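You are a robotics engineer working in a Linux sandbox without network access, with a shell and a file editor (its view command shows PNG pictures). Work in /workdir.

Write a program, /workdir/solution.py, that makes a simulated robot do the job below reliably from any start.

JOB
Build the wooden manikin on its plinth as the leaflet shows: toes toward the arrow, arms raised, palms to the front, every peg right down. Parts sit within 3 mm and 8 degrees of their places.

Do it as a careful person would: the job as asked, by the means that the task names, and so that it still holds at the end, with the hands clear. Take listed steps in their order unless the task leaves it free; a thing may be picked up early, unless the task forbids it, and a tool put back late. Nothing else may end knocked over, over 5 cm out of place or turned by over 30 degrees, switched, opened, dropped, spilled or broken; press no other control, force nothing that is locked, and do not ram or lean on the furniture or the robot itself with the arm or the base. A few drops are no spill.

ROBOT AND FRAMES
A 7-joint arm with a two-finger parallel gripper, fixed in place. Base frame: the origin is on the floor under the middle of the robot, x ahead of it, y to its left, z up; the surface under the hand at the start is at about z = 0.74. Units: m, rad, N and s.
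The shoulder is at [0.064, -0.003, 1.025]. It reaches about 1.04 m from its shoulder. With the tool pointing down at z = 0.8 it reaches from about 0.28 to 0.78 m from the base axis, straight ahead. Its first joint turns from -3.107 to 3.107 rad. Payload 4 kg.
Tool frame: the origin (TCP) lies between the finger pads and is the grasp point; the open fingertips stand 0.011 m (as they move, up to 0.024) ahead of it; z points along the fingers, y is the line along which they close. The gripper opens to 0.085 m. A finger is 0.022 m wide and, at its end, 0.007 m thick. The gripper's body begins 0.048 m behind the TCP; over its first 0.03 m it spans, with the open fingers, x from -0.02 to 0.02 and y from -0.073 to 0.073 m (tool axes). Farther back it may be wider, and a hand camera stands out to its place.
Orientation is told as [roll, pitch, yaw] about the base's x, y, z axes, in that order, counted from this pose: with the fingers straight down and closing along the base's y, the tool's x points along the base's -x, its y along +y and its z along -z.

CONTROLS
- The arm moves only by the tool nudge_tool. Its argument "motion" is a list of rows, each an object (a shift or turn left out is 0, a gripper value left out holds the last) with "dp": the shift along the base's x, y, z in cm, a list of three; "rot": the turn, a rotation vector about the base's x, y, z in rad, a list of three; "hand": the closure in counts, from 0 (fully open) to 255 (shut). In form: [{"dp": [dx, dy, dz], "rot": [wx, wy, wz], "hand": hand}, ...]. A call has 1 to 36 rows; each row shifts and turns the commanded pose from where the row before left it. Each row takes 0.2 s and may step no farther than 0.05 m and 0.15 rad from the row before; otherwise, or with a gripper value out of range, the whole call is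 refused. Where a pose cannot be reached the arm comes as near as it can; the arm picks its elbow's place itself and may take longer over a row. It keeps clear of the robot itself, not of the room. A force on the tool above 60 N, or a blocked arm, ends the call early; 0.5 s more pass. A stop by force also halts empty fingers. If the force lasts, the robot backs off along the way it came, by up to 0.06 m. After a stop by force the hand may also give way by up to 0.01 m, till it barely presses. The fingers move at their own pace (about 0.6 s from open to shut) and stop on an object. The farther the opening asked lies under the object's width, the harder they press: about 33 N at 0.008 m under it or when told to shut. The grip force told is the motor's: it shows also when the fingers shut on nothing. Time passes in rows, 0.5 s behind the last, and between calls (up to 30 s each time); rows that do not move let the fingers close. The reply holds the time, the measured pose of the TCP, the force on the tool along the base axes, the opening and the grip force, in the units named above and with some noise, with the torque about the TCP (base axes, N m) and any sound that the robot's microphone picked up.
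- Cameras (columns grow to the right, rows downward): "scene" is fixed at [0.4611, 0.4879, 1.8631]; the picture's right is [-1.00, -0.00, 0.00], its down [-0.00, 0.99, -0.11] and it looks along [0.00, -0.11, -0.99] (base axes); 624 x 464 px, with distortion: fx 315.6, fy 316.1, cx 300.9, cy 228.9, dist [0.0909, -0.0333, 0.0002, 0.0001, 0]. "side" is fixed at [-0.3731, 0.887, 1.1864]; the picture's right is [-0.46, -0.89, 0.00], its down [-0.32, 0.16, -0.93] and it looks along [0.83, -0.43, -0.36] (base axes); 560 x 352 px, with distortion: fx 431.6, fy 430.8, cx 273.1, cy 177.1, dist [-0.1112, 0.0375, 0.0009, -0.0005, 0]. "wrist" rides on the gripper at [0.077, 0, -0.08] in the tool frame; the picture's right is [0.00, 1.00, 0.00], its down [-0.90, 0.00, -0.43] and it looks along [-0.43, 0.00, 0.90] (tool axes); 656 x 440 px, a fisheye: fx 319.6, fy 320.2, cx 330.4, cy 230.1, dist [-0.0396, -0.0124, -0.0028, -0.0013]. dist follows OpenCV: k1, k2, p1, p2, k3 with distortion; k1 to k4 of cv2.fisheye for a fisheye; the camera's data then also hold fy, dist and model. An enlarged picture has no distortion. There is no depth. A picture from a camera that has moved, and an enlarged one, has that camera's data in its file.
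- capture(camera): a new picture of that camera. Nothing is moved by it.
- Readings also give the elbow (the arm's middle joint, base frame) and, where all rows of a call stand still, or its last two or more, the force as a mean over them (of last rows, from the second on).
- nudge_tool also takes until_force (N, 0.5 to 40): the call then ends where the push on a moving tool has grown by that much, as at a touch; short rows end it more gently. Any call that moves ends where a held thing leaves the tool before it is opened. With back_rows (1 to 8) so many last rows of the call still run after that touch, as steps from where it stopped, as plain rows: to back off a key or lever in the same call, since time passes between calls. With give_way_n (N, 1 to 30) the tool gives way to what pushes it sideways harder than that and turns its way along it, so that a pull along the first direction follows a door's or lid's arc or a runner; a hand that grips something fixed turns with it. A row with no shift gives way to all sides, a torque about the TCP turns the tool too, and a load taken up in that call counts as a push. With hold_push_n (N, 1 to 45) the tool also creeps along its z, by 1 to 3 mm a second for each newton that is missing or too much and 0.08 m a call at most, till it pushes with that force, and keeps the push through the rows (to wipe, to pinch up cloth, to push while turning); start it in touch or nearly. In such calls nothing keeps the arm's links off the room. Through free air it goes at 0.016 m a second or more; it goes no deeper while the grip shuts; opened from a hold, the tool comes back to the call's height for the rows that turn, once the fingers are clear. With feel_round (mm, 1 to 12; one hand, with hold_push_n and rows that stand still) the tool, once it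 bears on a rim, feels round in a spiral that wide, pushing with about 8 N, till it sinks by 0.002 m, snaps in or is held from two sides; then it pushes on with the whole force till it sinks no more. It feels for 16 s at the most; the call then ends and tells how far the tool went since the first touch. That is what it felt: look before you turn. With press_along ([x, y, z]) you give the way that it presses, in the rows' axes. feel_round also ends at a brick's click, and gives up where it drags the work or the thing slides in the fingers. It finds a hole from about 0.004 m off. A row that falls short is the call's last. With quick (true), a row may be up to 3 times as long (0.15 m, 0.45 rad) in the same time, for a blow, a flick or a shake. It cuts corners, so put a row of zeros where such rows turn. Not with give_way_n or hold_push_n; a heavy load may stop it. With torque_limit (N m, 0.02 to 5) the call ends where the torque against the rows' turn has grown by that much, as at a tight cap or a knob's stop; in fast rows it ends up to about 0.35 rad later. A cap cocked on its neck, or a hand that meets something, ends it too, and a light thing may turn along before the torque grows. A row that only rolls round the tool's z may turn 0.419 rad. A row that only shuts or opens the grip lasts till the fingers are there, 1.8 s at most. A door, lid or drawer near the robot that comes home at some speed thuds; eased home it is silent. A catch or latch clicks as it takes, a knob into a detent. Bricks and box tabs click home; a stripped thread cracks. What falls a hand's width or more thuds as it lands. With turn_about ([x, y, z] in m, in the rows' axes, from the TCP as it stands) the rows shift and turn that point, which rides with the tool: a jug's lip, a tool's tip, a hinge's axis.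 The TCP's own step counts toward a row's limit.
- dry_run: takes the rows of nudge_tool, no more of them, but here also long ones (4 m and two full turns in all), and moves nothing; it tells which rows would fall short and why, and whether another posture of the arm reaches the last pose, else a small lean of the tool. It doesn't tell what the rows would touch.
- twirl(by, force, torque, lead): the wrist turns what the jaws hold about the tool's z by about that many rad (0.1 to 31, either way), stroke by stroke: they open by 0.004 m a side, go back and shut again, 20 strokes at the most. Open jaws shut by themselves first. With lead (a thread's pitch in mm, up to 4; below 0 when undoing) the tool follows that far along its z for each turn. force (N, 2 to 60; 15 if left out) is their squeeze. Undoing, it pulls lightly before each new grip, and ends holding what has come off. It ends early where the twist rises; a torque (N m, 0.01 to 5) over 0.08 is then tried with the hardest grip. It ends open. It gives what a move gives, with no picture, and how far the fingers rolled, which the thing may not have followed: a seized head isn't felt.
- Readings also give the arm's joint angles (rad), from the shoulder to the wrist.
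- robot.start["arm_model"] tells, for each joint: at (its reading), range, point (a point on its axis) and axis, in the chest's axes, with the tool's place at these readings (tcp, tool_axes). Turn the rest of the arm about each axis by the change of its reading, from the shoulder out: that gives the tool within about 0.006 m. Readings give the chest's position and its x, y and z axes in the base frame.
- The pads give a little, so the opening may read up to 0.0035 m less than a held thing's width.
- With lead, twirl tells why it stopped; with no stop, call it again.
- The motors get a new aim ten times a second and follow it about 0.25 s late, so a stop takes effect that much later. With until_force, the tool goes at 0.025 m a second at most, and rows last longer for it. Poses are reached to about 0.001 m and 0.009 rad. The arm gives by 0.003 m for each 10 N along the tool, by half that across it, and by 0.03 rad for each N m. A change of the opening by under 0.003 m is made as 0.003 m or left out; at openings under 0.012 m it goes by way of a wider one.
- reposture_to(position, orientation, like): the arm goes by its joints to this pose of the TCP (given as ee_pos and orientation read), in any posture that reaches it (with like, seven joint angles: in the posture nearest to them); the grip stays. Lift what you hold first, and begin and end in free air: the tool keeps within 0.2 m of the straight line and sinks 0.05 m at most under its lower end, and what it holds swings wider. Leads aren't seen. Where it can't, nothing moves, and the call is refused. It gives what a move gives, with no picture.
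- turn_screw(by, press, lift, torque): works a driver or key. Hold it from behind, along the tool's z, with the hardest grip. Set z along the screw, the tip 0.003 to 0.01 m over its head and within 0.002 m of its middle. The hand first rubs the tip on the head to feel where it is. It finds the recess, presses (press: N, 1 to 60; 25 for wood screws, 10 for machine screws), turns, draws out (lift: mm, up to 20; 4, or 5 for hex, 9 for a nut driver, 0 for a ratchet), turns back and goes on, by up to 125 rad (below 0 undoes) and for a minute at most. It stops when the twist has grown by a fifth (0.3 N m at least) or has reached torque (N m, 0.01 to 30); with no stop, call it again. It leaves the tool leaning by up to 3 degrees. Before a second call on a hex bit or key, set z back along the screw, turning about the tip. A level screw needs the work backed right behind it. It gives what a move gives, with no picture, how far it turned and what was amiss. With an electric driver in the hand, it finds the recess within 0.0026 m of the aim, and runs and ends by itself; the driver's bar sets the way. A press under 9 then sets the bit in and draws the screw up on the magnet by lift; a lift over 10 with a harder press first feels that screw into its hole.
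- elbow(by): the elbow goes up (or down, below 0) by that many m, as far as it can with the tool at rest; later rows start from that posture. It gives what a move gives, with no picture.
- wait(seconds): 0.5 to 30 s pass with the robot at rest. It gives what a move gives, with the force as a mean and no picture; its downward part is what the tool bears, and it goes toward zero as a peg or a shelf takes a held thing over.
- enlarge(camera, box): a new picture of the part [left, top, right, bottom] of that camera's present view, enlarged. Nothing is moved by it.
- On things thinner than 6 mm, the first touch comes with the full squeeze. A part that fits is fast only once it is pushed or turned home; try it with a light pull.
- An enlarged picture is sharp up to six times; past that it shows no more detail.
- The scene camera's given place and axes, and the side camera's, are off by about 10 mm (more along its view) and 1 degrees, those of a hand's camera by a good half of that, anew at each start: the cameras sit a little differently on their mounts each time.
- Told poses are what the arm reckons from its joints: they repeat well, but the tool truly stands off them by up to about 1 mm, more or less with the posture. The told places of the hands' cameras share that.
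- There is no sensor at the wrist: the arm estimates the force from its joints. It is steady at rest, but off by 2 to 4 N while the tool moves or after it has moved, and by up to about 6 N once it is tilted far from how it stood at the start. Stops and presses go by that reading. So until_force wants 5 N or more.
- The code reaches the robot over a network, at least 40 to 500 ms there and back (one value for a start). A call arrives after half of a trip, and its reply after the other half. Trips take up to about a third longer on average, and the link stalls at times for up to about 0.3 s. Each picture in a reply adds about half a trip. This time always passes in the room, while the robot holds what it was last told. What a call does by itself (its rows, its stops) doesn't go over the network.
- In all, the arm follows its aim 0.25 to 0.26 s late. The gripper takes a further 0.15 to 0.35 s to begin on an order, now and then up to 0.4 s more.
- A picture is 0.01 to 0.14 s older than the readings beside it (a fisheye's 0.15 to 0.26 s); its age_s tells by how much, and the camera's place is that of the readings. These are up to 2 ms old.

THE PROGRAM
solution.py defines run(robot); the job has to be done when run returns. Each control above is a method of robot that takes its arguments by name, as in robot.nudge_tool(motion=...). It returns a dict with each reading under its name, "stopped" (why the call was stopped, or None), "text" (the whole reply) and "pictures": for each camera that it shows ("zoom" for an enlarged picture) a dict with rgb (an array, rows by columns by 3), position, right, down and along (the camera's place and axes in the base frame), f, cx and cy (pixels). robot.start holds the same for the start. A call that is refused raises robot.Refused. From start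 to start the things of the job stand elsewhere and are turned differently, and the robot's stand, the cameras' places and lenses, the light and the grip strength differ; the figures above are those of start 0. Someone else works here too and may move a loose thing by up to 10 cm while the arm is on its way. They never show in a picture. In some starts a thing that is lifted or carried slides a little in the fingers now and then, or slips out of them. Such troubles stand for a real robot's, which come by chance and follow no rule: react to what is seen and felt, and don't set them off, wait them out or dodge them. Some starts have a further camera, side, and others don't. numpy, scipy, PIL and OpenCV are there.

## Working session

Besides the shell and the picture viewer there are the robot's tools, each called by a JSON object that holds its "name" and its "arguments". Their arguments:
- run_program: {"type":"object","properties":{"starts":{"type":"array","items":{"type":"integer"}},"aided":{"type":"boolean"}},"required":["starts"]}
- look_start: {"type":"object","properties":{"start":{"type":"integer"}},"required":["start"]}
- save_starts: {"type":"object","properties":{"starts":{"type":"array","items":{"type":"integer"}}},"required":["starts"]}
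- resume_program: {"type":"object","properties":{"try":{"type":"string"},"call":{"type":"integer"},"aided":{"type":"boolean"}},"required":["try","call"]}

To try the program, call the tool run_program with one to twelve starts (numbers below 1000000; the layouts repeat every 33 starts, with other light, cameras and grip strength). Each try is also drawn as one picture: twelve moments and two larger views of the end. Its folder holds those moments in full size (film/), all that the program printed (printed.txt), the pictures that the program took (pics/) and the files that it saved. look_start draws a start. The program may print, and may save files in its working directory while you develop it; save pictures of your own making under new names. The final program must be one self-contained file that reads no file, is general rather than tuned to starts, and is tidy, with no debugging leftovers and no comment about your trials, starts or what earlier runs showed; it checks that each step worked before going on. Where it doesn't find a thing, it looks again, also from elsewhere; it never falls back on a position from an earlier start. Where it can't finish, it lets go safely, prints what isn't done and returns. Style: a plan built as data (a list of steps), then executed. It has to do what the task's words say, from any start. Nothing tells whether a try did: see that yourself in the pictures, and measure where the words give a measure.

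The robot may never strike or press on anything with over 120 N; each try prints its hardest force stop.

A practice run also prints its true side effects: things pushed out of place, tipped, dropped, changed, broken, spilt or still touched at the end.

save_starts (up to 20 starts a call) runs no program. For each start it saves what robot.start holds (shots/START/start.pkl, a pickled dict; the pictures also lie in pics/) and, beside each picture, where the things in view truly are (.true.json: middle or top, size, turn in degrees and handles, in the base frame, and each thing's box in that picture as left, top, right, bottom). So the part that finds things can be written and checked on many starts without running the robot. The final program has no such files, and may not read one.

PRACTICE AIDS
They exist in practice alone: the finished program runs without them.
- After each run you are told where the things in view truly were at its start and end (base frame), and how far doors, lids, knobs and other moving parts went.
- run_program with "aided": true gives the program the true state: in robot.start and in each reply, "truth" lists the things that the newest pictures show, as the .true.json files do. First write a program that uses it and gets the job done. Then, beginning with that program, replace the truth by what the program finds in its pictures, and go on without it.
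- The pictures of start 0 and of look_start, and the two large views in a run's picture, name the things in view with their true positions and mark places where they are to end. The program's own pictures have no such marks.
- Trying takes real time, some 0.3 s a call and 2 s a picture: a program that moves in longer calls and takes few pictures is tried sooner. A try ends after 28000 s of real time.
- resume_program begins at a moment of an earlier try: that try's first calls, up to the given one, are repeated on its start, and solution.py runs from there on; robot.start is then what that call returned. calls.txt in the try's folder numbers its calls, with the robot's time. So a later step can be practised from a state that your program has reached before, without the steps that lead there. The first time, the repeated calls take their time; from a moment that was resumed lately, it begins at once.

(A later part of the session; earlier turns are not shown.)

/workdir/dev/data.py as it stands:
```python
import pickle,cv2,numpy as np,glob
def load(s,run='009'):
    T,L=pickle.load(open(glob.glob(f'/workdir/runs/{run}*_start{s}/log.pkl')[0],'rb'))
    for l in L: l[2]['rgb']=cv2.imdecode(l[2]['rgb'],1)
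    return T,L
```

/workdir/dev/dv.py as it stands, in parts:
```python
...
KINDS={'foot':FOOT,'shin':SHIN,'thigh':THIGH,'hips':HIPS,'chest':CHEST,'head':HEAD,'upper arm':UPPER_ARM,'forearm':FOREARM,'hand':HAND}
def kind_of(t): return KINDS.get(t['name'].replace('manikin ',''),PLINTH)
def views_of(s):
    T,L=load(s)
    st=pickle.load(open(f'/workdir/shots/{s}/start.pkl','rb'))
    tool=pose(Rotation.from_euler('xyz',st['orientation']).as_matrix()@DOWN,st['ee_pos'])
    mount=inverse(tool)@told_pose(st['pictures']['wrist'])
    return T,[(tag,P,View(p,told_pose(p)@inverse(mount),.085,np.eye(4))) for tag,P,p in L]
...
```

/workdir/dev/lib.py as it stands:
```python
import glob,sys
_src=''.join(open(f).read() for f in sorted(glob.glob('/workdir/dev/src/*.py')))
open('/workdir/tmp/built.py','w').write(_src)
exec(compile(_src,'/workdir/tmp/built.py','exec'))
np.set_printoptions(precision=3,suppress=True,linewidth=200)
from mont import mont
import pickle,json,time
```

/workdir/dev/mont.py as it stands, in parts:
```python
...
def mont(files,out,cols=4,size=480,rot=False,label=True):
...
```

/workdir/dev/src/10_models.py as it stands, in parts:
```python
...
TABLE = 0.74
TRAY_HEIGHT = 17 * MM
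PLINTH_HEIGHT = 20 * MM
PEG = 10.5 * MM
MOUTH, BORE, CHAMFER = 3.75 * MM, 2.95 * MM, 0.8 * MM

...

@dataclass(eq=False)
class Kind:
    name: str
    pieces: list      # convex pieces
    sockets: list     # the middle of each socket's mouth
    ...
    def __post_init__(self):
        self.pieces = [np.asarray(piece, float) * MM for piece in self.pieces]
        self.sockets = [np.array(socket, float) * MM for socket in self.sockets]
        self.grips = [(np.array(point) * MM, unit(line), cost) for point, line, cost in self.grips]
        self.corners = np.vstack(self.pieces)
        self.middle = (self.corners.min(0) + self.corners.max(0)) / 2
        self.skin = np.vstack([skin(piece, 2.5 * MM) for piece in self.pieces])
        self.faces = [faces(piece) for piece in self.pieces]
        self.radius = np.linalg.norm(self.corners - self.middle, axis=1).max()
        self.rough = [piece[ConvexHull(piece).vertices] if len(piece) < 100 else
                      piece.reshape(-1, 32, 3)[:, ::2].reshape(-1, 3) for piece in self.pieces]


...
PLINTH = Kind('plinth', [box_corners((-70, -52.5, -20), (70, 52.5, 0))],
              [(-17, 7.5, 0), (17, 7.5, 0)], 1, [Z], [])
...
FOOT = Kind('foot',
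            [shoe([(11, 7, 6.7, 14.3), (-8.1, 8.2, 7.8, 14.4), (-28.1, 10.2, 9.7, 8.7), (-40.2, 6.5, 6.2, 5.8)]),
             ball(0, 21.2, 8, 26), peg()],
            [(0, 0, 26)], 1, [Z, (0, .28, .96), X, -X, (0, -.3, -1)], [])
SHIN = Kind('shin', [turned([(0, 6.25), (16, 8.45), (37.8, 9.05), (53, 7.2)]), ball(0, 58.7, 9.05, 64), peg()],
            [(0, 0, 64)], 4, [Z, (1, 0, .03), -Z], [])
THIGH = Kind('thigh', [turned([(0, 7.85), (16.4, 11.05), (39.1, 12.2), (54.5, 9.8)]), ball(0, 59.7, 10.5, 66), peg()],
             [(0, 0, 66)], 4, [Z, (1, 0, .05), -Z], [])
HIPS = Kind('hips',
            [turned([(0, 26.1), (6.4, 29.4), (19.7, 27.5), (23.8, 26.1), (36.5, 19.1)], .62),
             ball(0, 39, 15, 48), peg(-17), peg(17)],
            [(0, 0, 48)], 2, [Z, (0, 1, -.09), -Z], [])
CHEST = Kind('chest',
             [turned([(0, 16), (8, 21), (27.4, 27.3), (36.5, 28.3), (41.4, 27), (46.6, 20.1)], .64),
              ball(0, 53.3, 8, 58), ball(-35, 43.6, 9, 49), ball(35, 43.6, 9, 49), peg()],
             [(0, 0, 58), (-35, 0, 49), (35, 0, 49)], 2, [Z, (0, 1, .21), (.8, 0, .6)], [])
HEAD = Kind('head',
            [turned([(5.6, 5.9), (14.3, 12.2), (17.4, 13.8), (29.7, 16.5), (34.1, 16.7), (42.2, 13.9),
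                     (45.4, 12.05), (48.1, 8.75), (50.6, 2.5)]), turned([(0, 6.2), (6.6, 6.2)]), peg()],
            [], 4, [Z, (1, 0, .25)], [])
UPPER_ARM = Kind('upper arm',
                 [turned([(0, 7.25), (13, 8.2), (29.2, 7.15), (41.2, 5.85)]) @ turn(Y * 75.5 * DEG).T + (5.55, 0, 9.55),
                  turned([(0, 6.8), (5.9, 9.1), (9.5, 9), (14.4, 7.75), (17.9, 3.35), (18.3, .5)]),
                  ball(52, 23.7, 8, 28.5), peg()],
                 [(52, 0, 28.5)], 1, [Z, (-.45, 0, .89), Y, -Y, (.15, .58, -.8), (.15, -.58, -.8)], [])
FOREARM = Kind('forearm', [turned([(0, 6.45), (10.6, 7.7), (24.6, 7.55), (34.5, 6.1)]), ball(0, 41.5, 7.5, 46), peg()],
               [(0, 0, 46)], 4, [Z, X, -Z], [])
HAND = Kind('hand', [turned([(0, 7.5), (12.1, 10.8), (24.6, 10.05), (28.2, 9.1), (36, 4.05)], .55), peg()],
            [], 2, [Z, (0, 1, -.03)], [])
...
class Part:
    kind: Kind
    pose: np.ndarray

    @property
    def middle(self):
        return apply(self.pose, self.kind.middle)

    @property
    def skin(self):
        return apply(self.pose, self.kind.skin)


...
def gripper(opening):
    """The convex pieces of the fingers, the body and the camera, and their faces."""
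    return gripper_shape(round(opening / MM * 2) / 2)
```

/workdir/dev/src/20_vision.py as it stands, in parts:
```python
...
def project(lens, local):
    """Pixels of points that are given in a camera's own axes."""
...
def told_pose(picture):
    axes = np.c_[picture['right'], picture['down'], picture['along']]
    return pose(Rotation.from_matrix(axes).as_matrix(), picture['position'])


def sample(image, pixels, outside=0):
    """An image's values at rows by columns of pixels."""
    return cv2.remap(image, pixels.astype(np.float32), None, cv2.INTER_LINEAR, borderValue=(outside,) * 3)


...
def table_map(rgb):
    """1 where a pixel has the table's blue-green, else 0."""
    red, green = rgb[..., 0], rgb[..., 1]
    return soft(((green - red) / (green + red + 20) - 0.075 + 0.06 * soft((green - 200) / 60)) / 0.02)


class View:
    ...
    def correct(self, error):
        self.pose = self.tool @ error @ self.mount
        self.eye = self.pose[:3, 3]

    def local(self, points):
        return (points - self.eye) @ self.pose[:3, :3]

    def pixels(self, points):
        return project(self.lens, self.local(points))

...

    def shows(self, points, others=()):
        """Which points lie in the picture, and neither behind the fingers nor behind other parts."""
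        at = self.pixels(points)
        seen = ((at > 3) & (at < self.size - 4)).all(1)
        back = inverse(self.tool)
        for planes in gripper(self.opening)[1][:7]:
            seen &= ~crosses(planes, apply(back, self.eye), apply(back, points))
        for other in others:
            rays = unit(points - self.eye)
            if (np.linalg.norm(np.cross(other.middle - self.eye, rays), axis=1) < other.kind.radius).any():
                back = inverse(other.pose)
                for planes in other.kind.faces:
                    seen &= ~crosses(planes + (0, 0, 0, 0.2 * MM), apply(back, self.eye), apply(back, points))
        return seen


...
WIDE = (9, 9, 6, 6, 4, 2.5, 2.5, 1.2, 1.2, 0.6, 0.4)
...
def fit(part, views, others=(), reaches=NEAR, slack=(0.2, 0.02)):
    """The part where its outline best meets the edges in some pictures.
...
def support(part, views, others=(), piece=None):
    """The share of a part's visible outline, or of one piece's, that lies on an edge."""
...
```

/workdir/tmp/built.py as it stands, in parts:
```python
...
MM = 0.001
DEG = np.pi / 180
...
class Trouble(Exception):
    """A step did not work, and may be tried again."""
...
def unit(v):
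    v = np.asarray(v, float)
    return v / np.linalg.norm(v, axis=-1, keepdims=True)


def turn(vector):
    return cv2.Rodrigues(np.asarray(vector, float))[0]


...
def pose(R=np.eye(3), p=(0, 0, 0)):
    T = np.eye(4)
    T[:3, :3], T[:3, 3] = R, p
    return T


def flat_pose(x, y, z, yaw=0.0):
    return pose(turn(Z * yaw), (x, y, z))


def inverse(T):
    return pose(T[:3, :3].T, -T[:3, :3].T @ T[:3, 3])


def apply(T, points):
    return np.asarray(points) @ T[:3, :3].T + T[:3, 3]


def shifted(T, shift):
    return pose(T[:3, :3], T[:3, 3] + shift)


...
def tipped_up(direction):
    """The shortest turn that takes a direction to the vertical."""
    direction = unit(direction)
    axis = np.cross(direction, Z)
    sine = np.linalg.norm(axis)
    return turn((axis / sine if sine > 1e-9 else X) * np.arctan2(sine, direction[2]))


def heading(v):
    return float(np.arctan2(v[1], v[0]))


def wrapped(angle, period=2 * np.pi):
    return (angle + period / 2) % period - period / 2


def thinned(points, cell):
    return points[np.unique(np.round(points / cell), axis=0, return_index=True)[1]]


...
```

View /workdir/tmp/a.png

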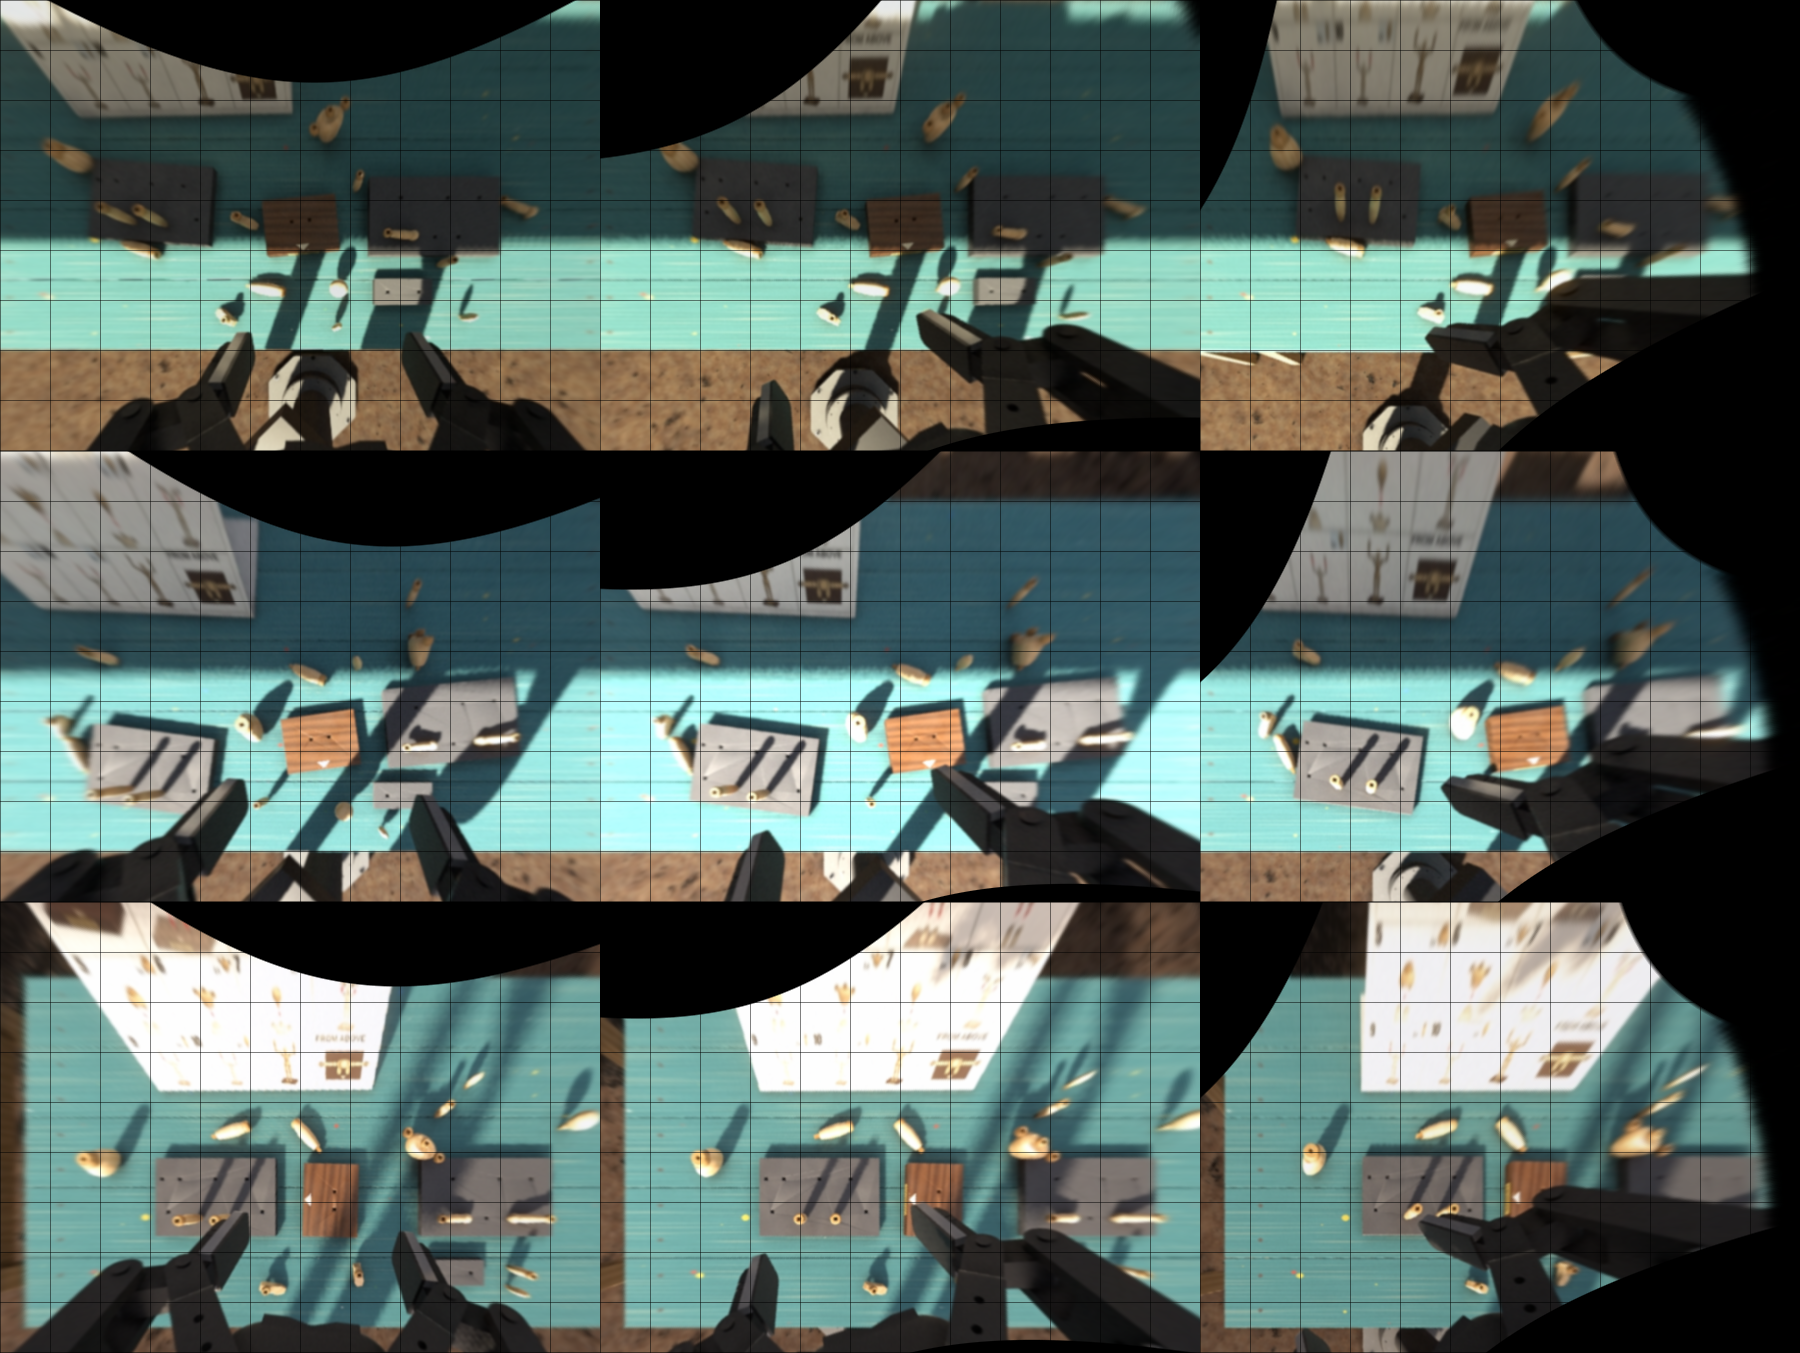

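View /workdir/tmp/b.png

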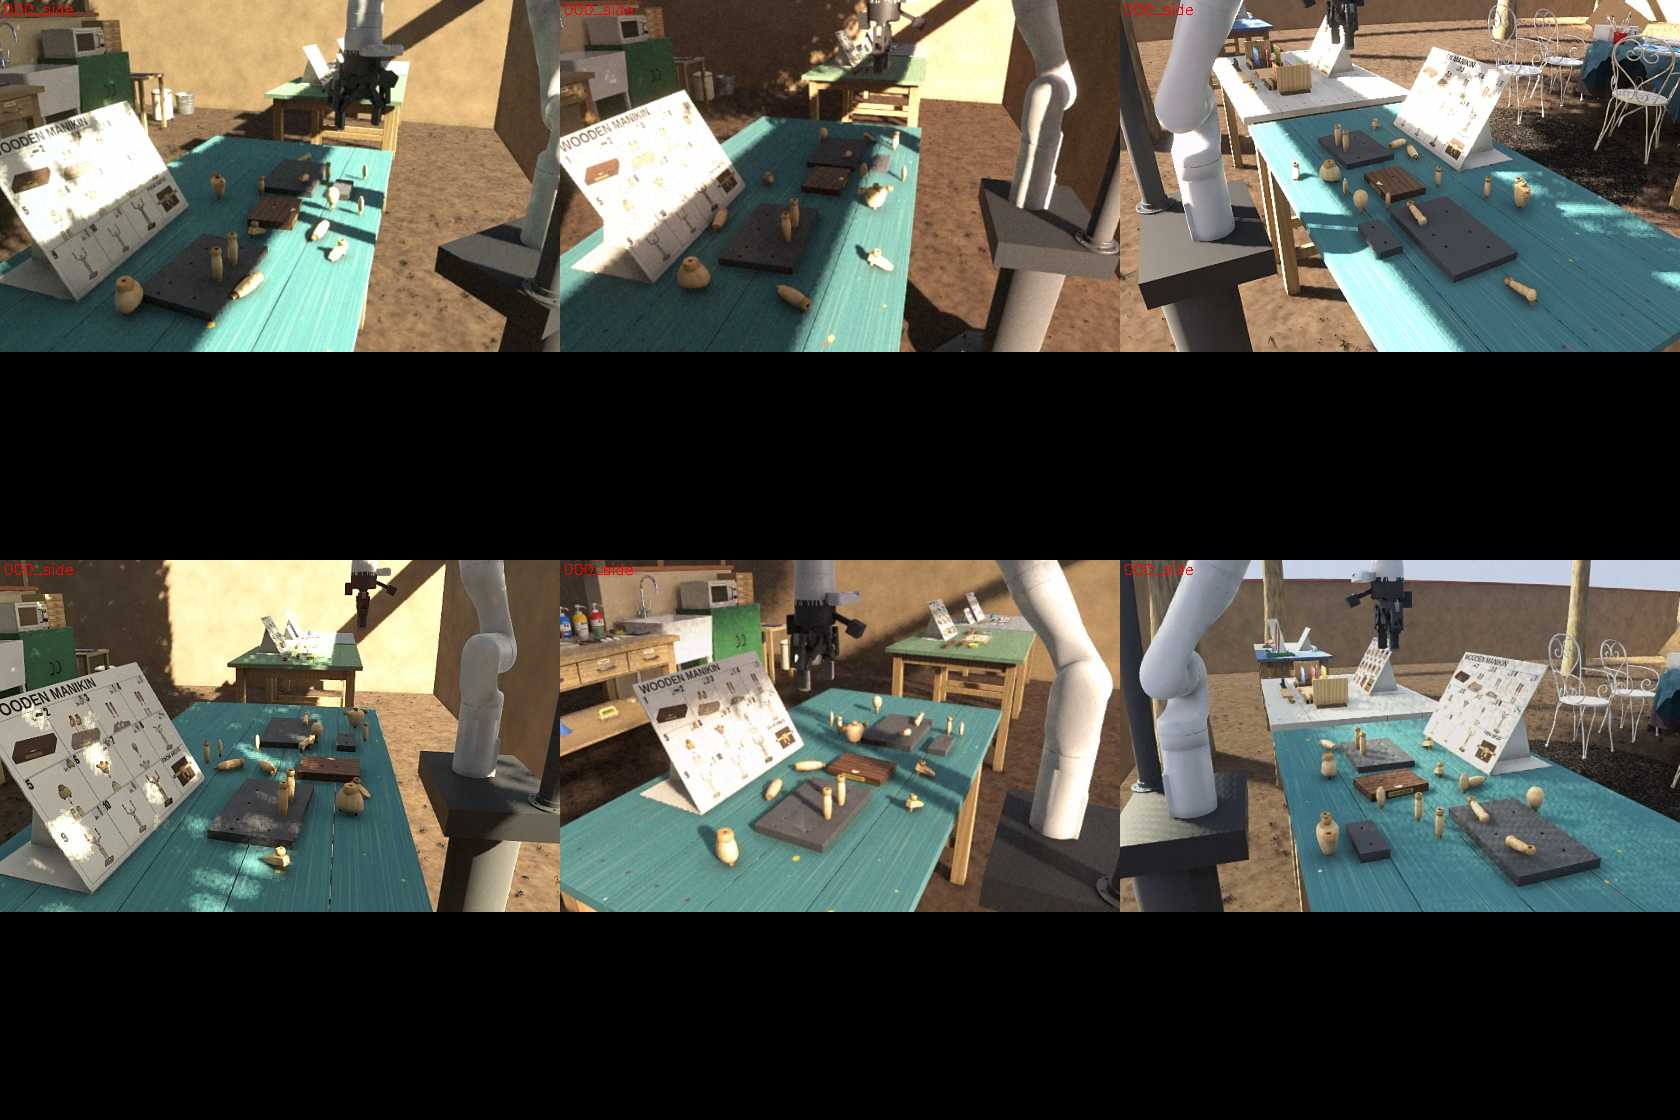

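```bash
cd /workdir/dev; python - <<'E'
s=open('src/10_models.py').read()
s=s.replace('''        self.rough = [piece[ConvexHull(piece).vertices] if len(piece) < 100 else
                      piece.reshape(-1, 32, 3)[:, ::2].reshape(-1, 3) for piece in self.pieces]
''','''        self.turns = [flat_pose(0, 0, 0, 2 * np.pi * k / self.ways) for k in range(self.ways)]
        normals = -ConvexHull(self.corners).equations[:, :3]
        heights = ((self.skin.mean(0) - self.corners) @ normals.T).max(0)
        self.rests = [normals[np.argmin(heights + (normals @ unit(up) < 0.87))] for up in self.rests]

    def resting(self, up, yaw, x=0.0, y=0.0):
        """Its pose on the table with a direction of its own pointing up, and its middle over a place."""
        R = turn(Z * yaw) @ tipped_up(up)
        return pose(R, (*((x, y) - (R @ self.middle)[:2]), TABLE - (self.corners @ R[2]).min()))
''')
s=s.replace('''

@dataclass(eq=False)
class Part:''','''KINDS = (FOOT, SHIN, THIGH, HIPS, CHEST, HEAD, UPPER_ARM, FOREARM, HAND)


@dataclass(eq=False)
class Part:''').replace("[])\n\nKINDS","[])\nKINDS")
open('src/10_models.py','w').write(s)
s=open('src/20_vision.py').read()
s=s.replace('''    def shows(self''','''    def covered(self, pieces, margin=0):
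        """The pixels that some convex pieces cover."""
        mask = np.zeros(self.wood.shape, np.uint8)
        for piece in pieces:
            if self.local(piece)[:, 2].max() > 0.01:
                cv2.fillConvexPoly(mask, cv2.convexHull(self.pixels(piece).clip(-9999, 9999).astype(np.int32)), 1)
        return cv2.dilate(mask, np.ones((2 * margin + 1,) * 2, np.uint8)) > 0

    def unknown(self, parts=(), margin=3):
        """The pixels that tell nothing new: those of the fingers and of known parts, and the lens's dark rim."""
        pieces = [apply(self.tool, piece) for piece in gripper(self.opening)[0][:7]]
        mask = self.covered(pieces + [piece for part in parts for piece in part.pieces], margin)
        if 'dist' in self.lens:
            rows, columns = np.indices(mask.shape)
            mask |= np.hypot(columns - self.lens['cx'], rows - self.lens['cy']) > 0.97 * self.lens['f']
        return mask

    def shows(self''')
open('src/20_vision.py','w').write(s)
s=open('src/10_models.py').read()
s=s.replace('''    @property
    def skin(self):''','''    @property
    def pieces(self):
        return [apply(self.pose, piece) for piece in self.kind.pieces]

    @property
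    def skin(self):''')
open('src/10_models.py','w').write(s)
E
cat > src/25_finding.py <<'E'

# ---------------------------------------------------------------- finding things

def plane_grid(middle, half, cell, z):
    """Points on a level square or rectangle, as rows by columns; x grows along a row."""
    xs, ys = (c + np.arange(-round(h / cell), round(h / cell) + 1) * cell for c, h in zip(middle, np.broadcast_to(half, 2)))
    return np.dstack([*np.meshgrid(xs, ys), np.full((len(ys), len(xs)), z)])


def disc(radius):
    return cv2.getStructuringElement(cv2.MORPH_ELLIPSE, (2 * radius + 1,) * 2)


def table_outline(picture):
    """The corners of the table's top, from a fixed camera's picture."""
    grid = plane_grid((0.3, 0), 1.3, 0.01, TABLE)
    at = project(picture, apply(inverse(told_pose(picture)), grid))
    bare = sample(table_map(cv2.GaussianBlur(picture['rgb'].astype(np.float32), (0, 0), 1)), at) > 0.5
    bare = cv2.morphologyEx(bare.astype(np.uint8), cv2.MORPH_OPEN, disc(2))
    labels, count = ndimage.label(cv2.dilate(bare, disc(8)))
    if not count:
        raise Trouble('the table is not in sight')
    largest = labels == np.bincount(labels[bare > 0]).argmax()
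    return cv2.boxPoints(cv2.minAreaRect(grid[largest & (bare > 0)][:, :2].astype(np.float32))).astype(float)


class Survey:
    """What wide pictures from several places agree on, over a grid along the table's sides."""

    CELL = 3 * MM

    def __init__(self, corners, views, known=()):
        sides = corners[1:3] - corners[:2]
        across, along = sorted(sides, key=np.linalg.norm)
        middle = corners.mean(0)
        self.frame = flat_pose(*middle, 0, heading(across * np.sign(across @ middle)))
        half = np.linalg.norm([across, along], axis=1) / 2
        self.grid = apply(self.frame, plane_grid((0, 0), half + 0.03, self.CELL, 0))
        self.views = views
        self.maps = [np.where(view.unknown(known)[..., None], np.nan, np.dstack([view.wood, table_map(view.rgb)]))
                     .astype(np.float32) for view in views]
        self.bare = np.nan_to_num(np.fmax.reduce(self.level(0)[..., 1]), nan=-1)
        found = cv2.morphologyEx((self.bare > 0.5).astype(np.uint8), cv2.MORPH_OPEN, disc(3))
        self.top = cv2.fillConvexPoly(np.zeros_like(found), cv2.convexHull(cv2.findNonZero(found)), 1)

    def level(self, height):
        """For each view, how much like wood and like the table each cell looks at a height."""
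        points = self.grid + Z * (TABLE + height)
        return np.array([sample(maps, view.pixels(points), np.nan) for view, maps in zip(self.views, self.maps)])

    def rectangle(self, filled, size, angles, open_back=False):
        """The pose of the rectangle that is best filled and has an empty border, and how well."""
        best = (-np.inf, None)
        inner = np.round(np.array(size) / self.CELL / 2).astype(int) * 2 + 1
        stencil = np.full(inner[::-1] + 10, -1.0, np.float32)
        stencil[5:-5, 5:-5] = 1
        if open_back:
            stencil[:, -5:] = 0
        stencil = np.where(stencil > 0, 1 / (stencil > 0).sum(), stencil / (stencil < 0).sum())
        reach = int(np.hypot(*stencil.shape) / 2) + 1
        for angle in angles:
            warp = cv2.getRotationMatrix2D((stencil.shape[1] // 2, stencil.shape[0] // 2), -angle / DEG, 1)
            warp[:, 2] += reach - np.array(stencil.shape[::-1]) // 2
            scores = cv2.filter2D(filled.astype(np.float32), -1, cv2.warpAffine(stencil, warp, (2 * reach + 1,) * 2),
                                  borderType=cv2.BORDER_CONSTANT)
            cell = np.unravel_index(scores.argmax(), scores.shape)
            if scores[cell] > best[0]:
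                best = (scores[cell], flat_pose(*self.grid[cell][:2], TABLE, heading(self.frame[:3, 0]) + angle))
        return best[::-1]

    def plinth(self):
        wood = self.level(PLINTH_HEIGHT)[..., 0]
        filled = np.nansum(wood, 0) / np.maximum(np.isfinite(wood).sum(0), 2) * self.top
        place, score = self.rectangle(filled, np.ptp(PLINTH.corners, axis=0)[:2], np.arange(0, 180, 4) * DEG)
        if score < 0.45:
            raise Trouble('the plinth is not in sight')
        return Part(PLINTH, shifted(place, Z * PLINTH_HEIGHT))

    def leaflet(self):
        """Points on the leaflet's stand, which is the one wide thing on the table."""
        filled = np.where(self.bare < 0, 0.3, 1 - self.bare) * self.top
        place, score = self.rectangle(filled, (0.15, LEAFLET[:, 1].max() * 2), np.arange(-30, 31, 1.5) * DEG, True)
        return place @ flat_pose(-0.075, 0, 0) if score > 0.35 else None

    def within(self, parts_corners, margin):
        """The cells under some convex things, or near them."""
        mask = np.zeros(self.top.shape, np.uint8)
        for corners in parts_corners:
            cells = apply(inverse(self.frame), corners)[:, :2] / self.CELL + np.array(mask.shape[::-1]) // 2
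            cv2.fillConvexPoly(mask, cv2.convexHull(np.round(cells).astype(np.int32)), 1)
        return cv2.dilate(mask, disc(round(margin / self.CELL))) > 0

    def trays(self, taken):
        """The corners of each tray: what is neither table nor wood, and not among the taken cells."""
        level = self.level(TRAY_HEIGHT - 2 * MM)
        solid = (np.fmax.reduce(level[..., 1]) < 0.5) & (self.top > 0) & ~taken
        grey = solid & (np.fmin.reduce(level[..., 0]) < 0.8)
        cores = cv2.erode(solid.astype(np.uint8), disc(6))
        labels, count = ndimage.label(cores)
        trays = []
        for k in range(1, count + 1):
            near = cv2.dilate((labels == k).astype(np.uint8), np.ones((13, 13), np.uint8)) > 0
            if (grey & near).sum() > max(0.6 * near.sum(), 250):
                trays.append(self.grid[grey & near])
        return trays

    def spots(self, taken):
        """Places where wood stands up from the table, the most telling first."""
        points, shares = [], []
        for height in np.arange(4, 60, 6) * MM:
            wood = self.level(height)[..., 0]
            agreed = np.nan_to_num(np.fmin.reduce(wood)) * (np.isfinite(wood).sum(0) >= 2) * self.top * ~taken
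            points.append(self.grid[agreed > 0.5] + Z * (TABLE + height))
            shares.append(np.where(agreed[agreed > 0.5] > 0.8, 1, 0.2))
        return np.vstack(points), np.concatenate(shares)


def next_spots(points, shares, known, most):
    """The middles of the largest heaps of wood that no known part accounts for."""
    if known and len(points):
        distance = cKDTree(np.vstack([part.skin for part in known])).query(points, distance_upper_bound=0.02)[0]
        points, shares = points[distance > 0.012], shares[distance > 0.012]
    spots = []
    while len(points) and len(spots) < most:
        tree = cKDTree(points[:, :2])
        seeds = thinned(points[:, :2], 0.008)
        heaps = [shares[near].sum() for near in tree.query_ball_point(seeds, 0.02)]
        if max(heaps) < 14:
            break
        middle = seeds[np.argmax(heaps)]
        for _ in range(3):
            near = tree.query_ball_point(middle, 0.032)
            middle = np.average(points[near, :2], 0, shares[near])
        spots.append(np.r_[middle, TABLE + 0.022])
        far = np.linalg.norm(points[:, :2] - middle, axis=1) > 0.036
        points, shares = points[far], shares[far]
    return spots


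def likely_poses(kind, every_way):
    ups = [Z] + [up for up in kind.rests if up[2] < 0.999]
    if every_way:
        ups = [turn(Z * b) @ turn(Y * a) @ Z for a in np.arange(22, 170, 22) * DEG
               for b in np.arange(0, 2 * np.pi / kind.ways ** (2 if kind.ways == 4 else 1), 0.42 / np.sin(a))]
    for up in ups:
        span = 2 * np.pi / (kind.ways ** (4 if kind.ways == 4 else 1) if abs(up[2]) > 0.999 else 1)
        yield [(up, yaw) for yaw in np.arange(0, span, 15 * DEG)]


def identify(spot, views, known, kinds=KINDS, every_way=False):
    """The part near a spot that best accounts for the wood in some pictures, and its support."""
    cell, z, size, play = 1.5 * MM, TABLE + 0.02, 56, 20
    grid = plane_grid(spot[:2], (size + play) * cell, cell, z)
    evidence = [sample(np.where(view.unknown(known), 0, 2 * view.wood - 1).astype(np.float32), view.pixels(grid))
                for view in views]
    slants = [(spot - view.eye)[:2] / (view.eye[2] - z) / cell for view in views]

    def scores(part):
        maps = []
        for view, wood in zip(views, evidence):
            shade = np.zeros((2 * size + 1,) * 2, np.uint8)
            for piece in part.pieces:
                flat = view.eye[:2] + (piece - view.eye)[:, :2] * (z - view.eye[2]) / (piece[:, 2:] - view.eye[2])
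                cv2.fillConvexPoly(shade, cv2.convexHull((((flat - spot[:2]) / cell + size) * 8).astype(np.int32)), 1, shift=3)
            x, y, w, h = cv2.boundingRect(shade)
            maps.append(cv2.matchTemplate(wood[y:y + h + 2 * play, x:x + w + 2 * play],
                                          shade[y:y + h, x:x + w].astype(np.float32), cv2.TM_CCORR)
                        if w else np.zeros((2 * play + 1,) * 2))
        return maps

    guesses = []
    for kind in kinds:
        for family in likely_poses(kind, every_way):
            found = []
            for up, yaw in family:
                part = Part(kind, kind.resting(up, yaw, *spot[:2]))
                maps = scores(part)
                for rise in (0, 6.5 * MM, TRAY_HEIGHT):
                    total = sum(np.roll(m, -np.round(slant * rise)[::-1].astype(int), (0, 1)) for m, slant in zip(maps, slants))
                    row, column = np.unravel_index(total.argmax(), total.shape)
                    found.append((total.max(), yaw, shifted(part.pose, ((column - play) * cell, (row - play) * cell, rise))))
            first = max(found, key=lambda f: f[0])
            other = max(found, key=lambda f: f[0] - 1e6 * (abs(wrapped(f[1] - first[1])) < 1.0))
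            guesses += [(f[0], Part(kind, f[2])) for f in ((first,) if other is first else (first, other))]
    guesses.sort(key=lambda guess: -guess[0])
    best = (0, None, 0)
    for score, guess in guesses[:10]:
        if score < max(0.6 * guesses[0][0], 40):
            break
        part = fit(guess, views, known, WIDE[2:], (0.5, 0.02))
        share = support(part, views, known)
        merit = sum(m[play, play] for m in scores(part)) * share ** 2
        if merit > best[0] and abs(part.skin[:, 2].min() - TABLE - 0.009) < 0.014:
            best = (merit, part, share)
    return best[1:]

E
python - <<'E'
s=open('/workdir/dev/src/10_models.py').read()
s=s.replace("MOUTH, BORE, CHAMFER","LEAFLET = np.array([(x, y, z) for y in (-0.215, 0.215) for x, z in ((0, 0), (0.16, 0.25), (0.24, 0.25), (0.24, 0))])\nMOUTH, BORE, CHAMFER")
open('/workdir/dev/src/10_models.py','w').write(s)
E
sed -i 's/^KINDS=/KN=/; s/return KINDS.get/return KN.get/' dv.py
cat > /workdir/tmp/i.py <<'E'
import sys; sys.path.insert(0,'/workdir/dev')
from dv import *
gt=pickle.load(open('/workdir/tmp/gt.pkl','rb')); ims=[]
for k in KINDS: print(k.name,[np.round(r,2).tolist() for r in k.rests],len(k.skin))
for s in (0,1,4,9,14,27):
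    T,V=views_of(s); E,pl,ps=gt[s]; sv=[v for tag,P,v in V if tag=='survey']; t0=time.time()
    st=pickle.load(open(f'/workdir/shots/{s}/start.pkl','rb'))
    C=table_outline(st['pictures']['scene'])
    p=Survey(C,sv).plinth(); print(s,'plinth',(p.pose-pl)[:3,3]*1e3,wrapped(heading(p.pose[:3,0])-heading(pl[:3,0]),np.pi)/DEG,time.time()-t0)
    for _,_,v in V: v.correct(E)
    S=Survey(C,sv); p=Part(PLINTH,pl); L=S.leaflet(); taken=S.within([p.pieces[0],apply(L,LEAFLET)],.004)
    tr=S.trays(taken); pts,sh=S.spots(taken); sp=next_spots(pts,sh,[],25); print('  spots',len(sp),'trays',len(tr),time.time()-t0)
    im=np.dstack([np.clip(S.bare,0,1)*200,S.top*60,taken*150]).astype(np.uint8)
    def px(P): return np.round(apply(inverse(S.frame),P)[...,:2]/S.CELL+np.array(S.top.shape[::-1])//2).astype(int)
    for t in tr: u=px(t); im[u[:,1],u[:,0]]=(160,160,160)
    u=px(pts); im[u[:,1],u[:,0]]=(0,200,255)
    im=cv2.resize(im,None,fx=1.5,fy=1.5,interpolation=cv2.INTER_NEAREST)
    for q in sp: cv2.circle(im,tuple((px(q)*1.5).astype(int)),12,(0,0,255))
    for t in T[1:]: cv2.circle(im,tuple((px(np.array(t['centre']))*1.5).astype(int)),2,(255,255,255),-1)
    ims.append(np.rot90(im)[:,::-1].copy())
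mont(ims,'/workdir/tmp/a.png',3,660); a=cv2.imread('/workdir/tmp/a.png'); cv2.imwrite('/workdir/tmp/a.png',np.vstack([a[:400],a[660:1060]]))
E
python /workdir/tmp/i.py
```

```text
foot [[-0.0, 0.28, 0.96], [-0.0, 0.28, 0.96], [1.0, -0.09, 0.01], [-1.0, -0.09, 0.01], [-0.0, 0.0, -1.0]] 705
shin [[-0.0, 0.0, 1.0], [0.88, 0.47, 0.03], [-0.0, -0.0, -1.0]] 860
thigh [[-0.0, -0.0, 1.0], [0.88, 0.47, 0.05], [0.0, -0.0, -1.0]] 1152
hips [[0.0, 0.0, 1.0], [0.06, 0.99, -0.1], [0.0, 0.0, -1.0]] 2007
chest [[-0.0, -0.0, 1.0], [0.06, 1.0, 0.07], [0.72, 0.49, 0.49]] 2143
head [[-0.0, 0.0, 1.0], [0.86, -0.46, 0.21]] 999
upper arm [[-0.45, 0.0, 0.89], [-0.4, 0.49, 0.77], [-0.13, 0.93, 0.34], [-0.13, -0.93, 0.34], [0.12, 0.84, -0.53], [0.12, -0.84, -0.53]] 885
forearm [[-0.0, -0.0, 1.0], [0.88, 0.47, -0.01], [-0.0, 0.0, -1.0]] 539
hand [[0.0, 0.0, 1.0], [-0.05, 1.0, -0.03]] 389
0 plinth [-2.068 -9.815 -0.244] -2.5972105067292817 0.45523929595947266
  spots 25 trays 4 2.487382650375366
1 plinth [-0.434  8.995 -1.074] 1.600435732734271 0.45400381088256836
  spots 25 trays 3 2.381744384765625
4 plinth [ 3.9   -3.405  0.238] 1.3785099039596167 0.39168286323547363
  spots 25 trays 3 2.5346176624298096
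9 plinth [ 6.402  3.959 -0.483] 2.1369333531265835 0.4262230396270752
  spots 25 trays 4 2.54508113861084
14 plinth [ 3.851 -4.982 -0.265] -2.0416382745382426 0.4798290729522705
  spots 25 trays 3 1.905956506729126
27 plinth [ 6.523  4.152 -0.796] 2.157473524769463 0.4220774173736572
  spots 25 trays 4 3.4485950469970703
```

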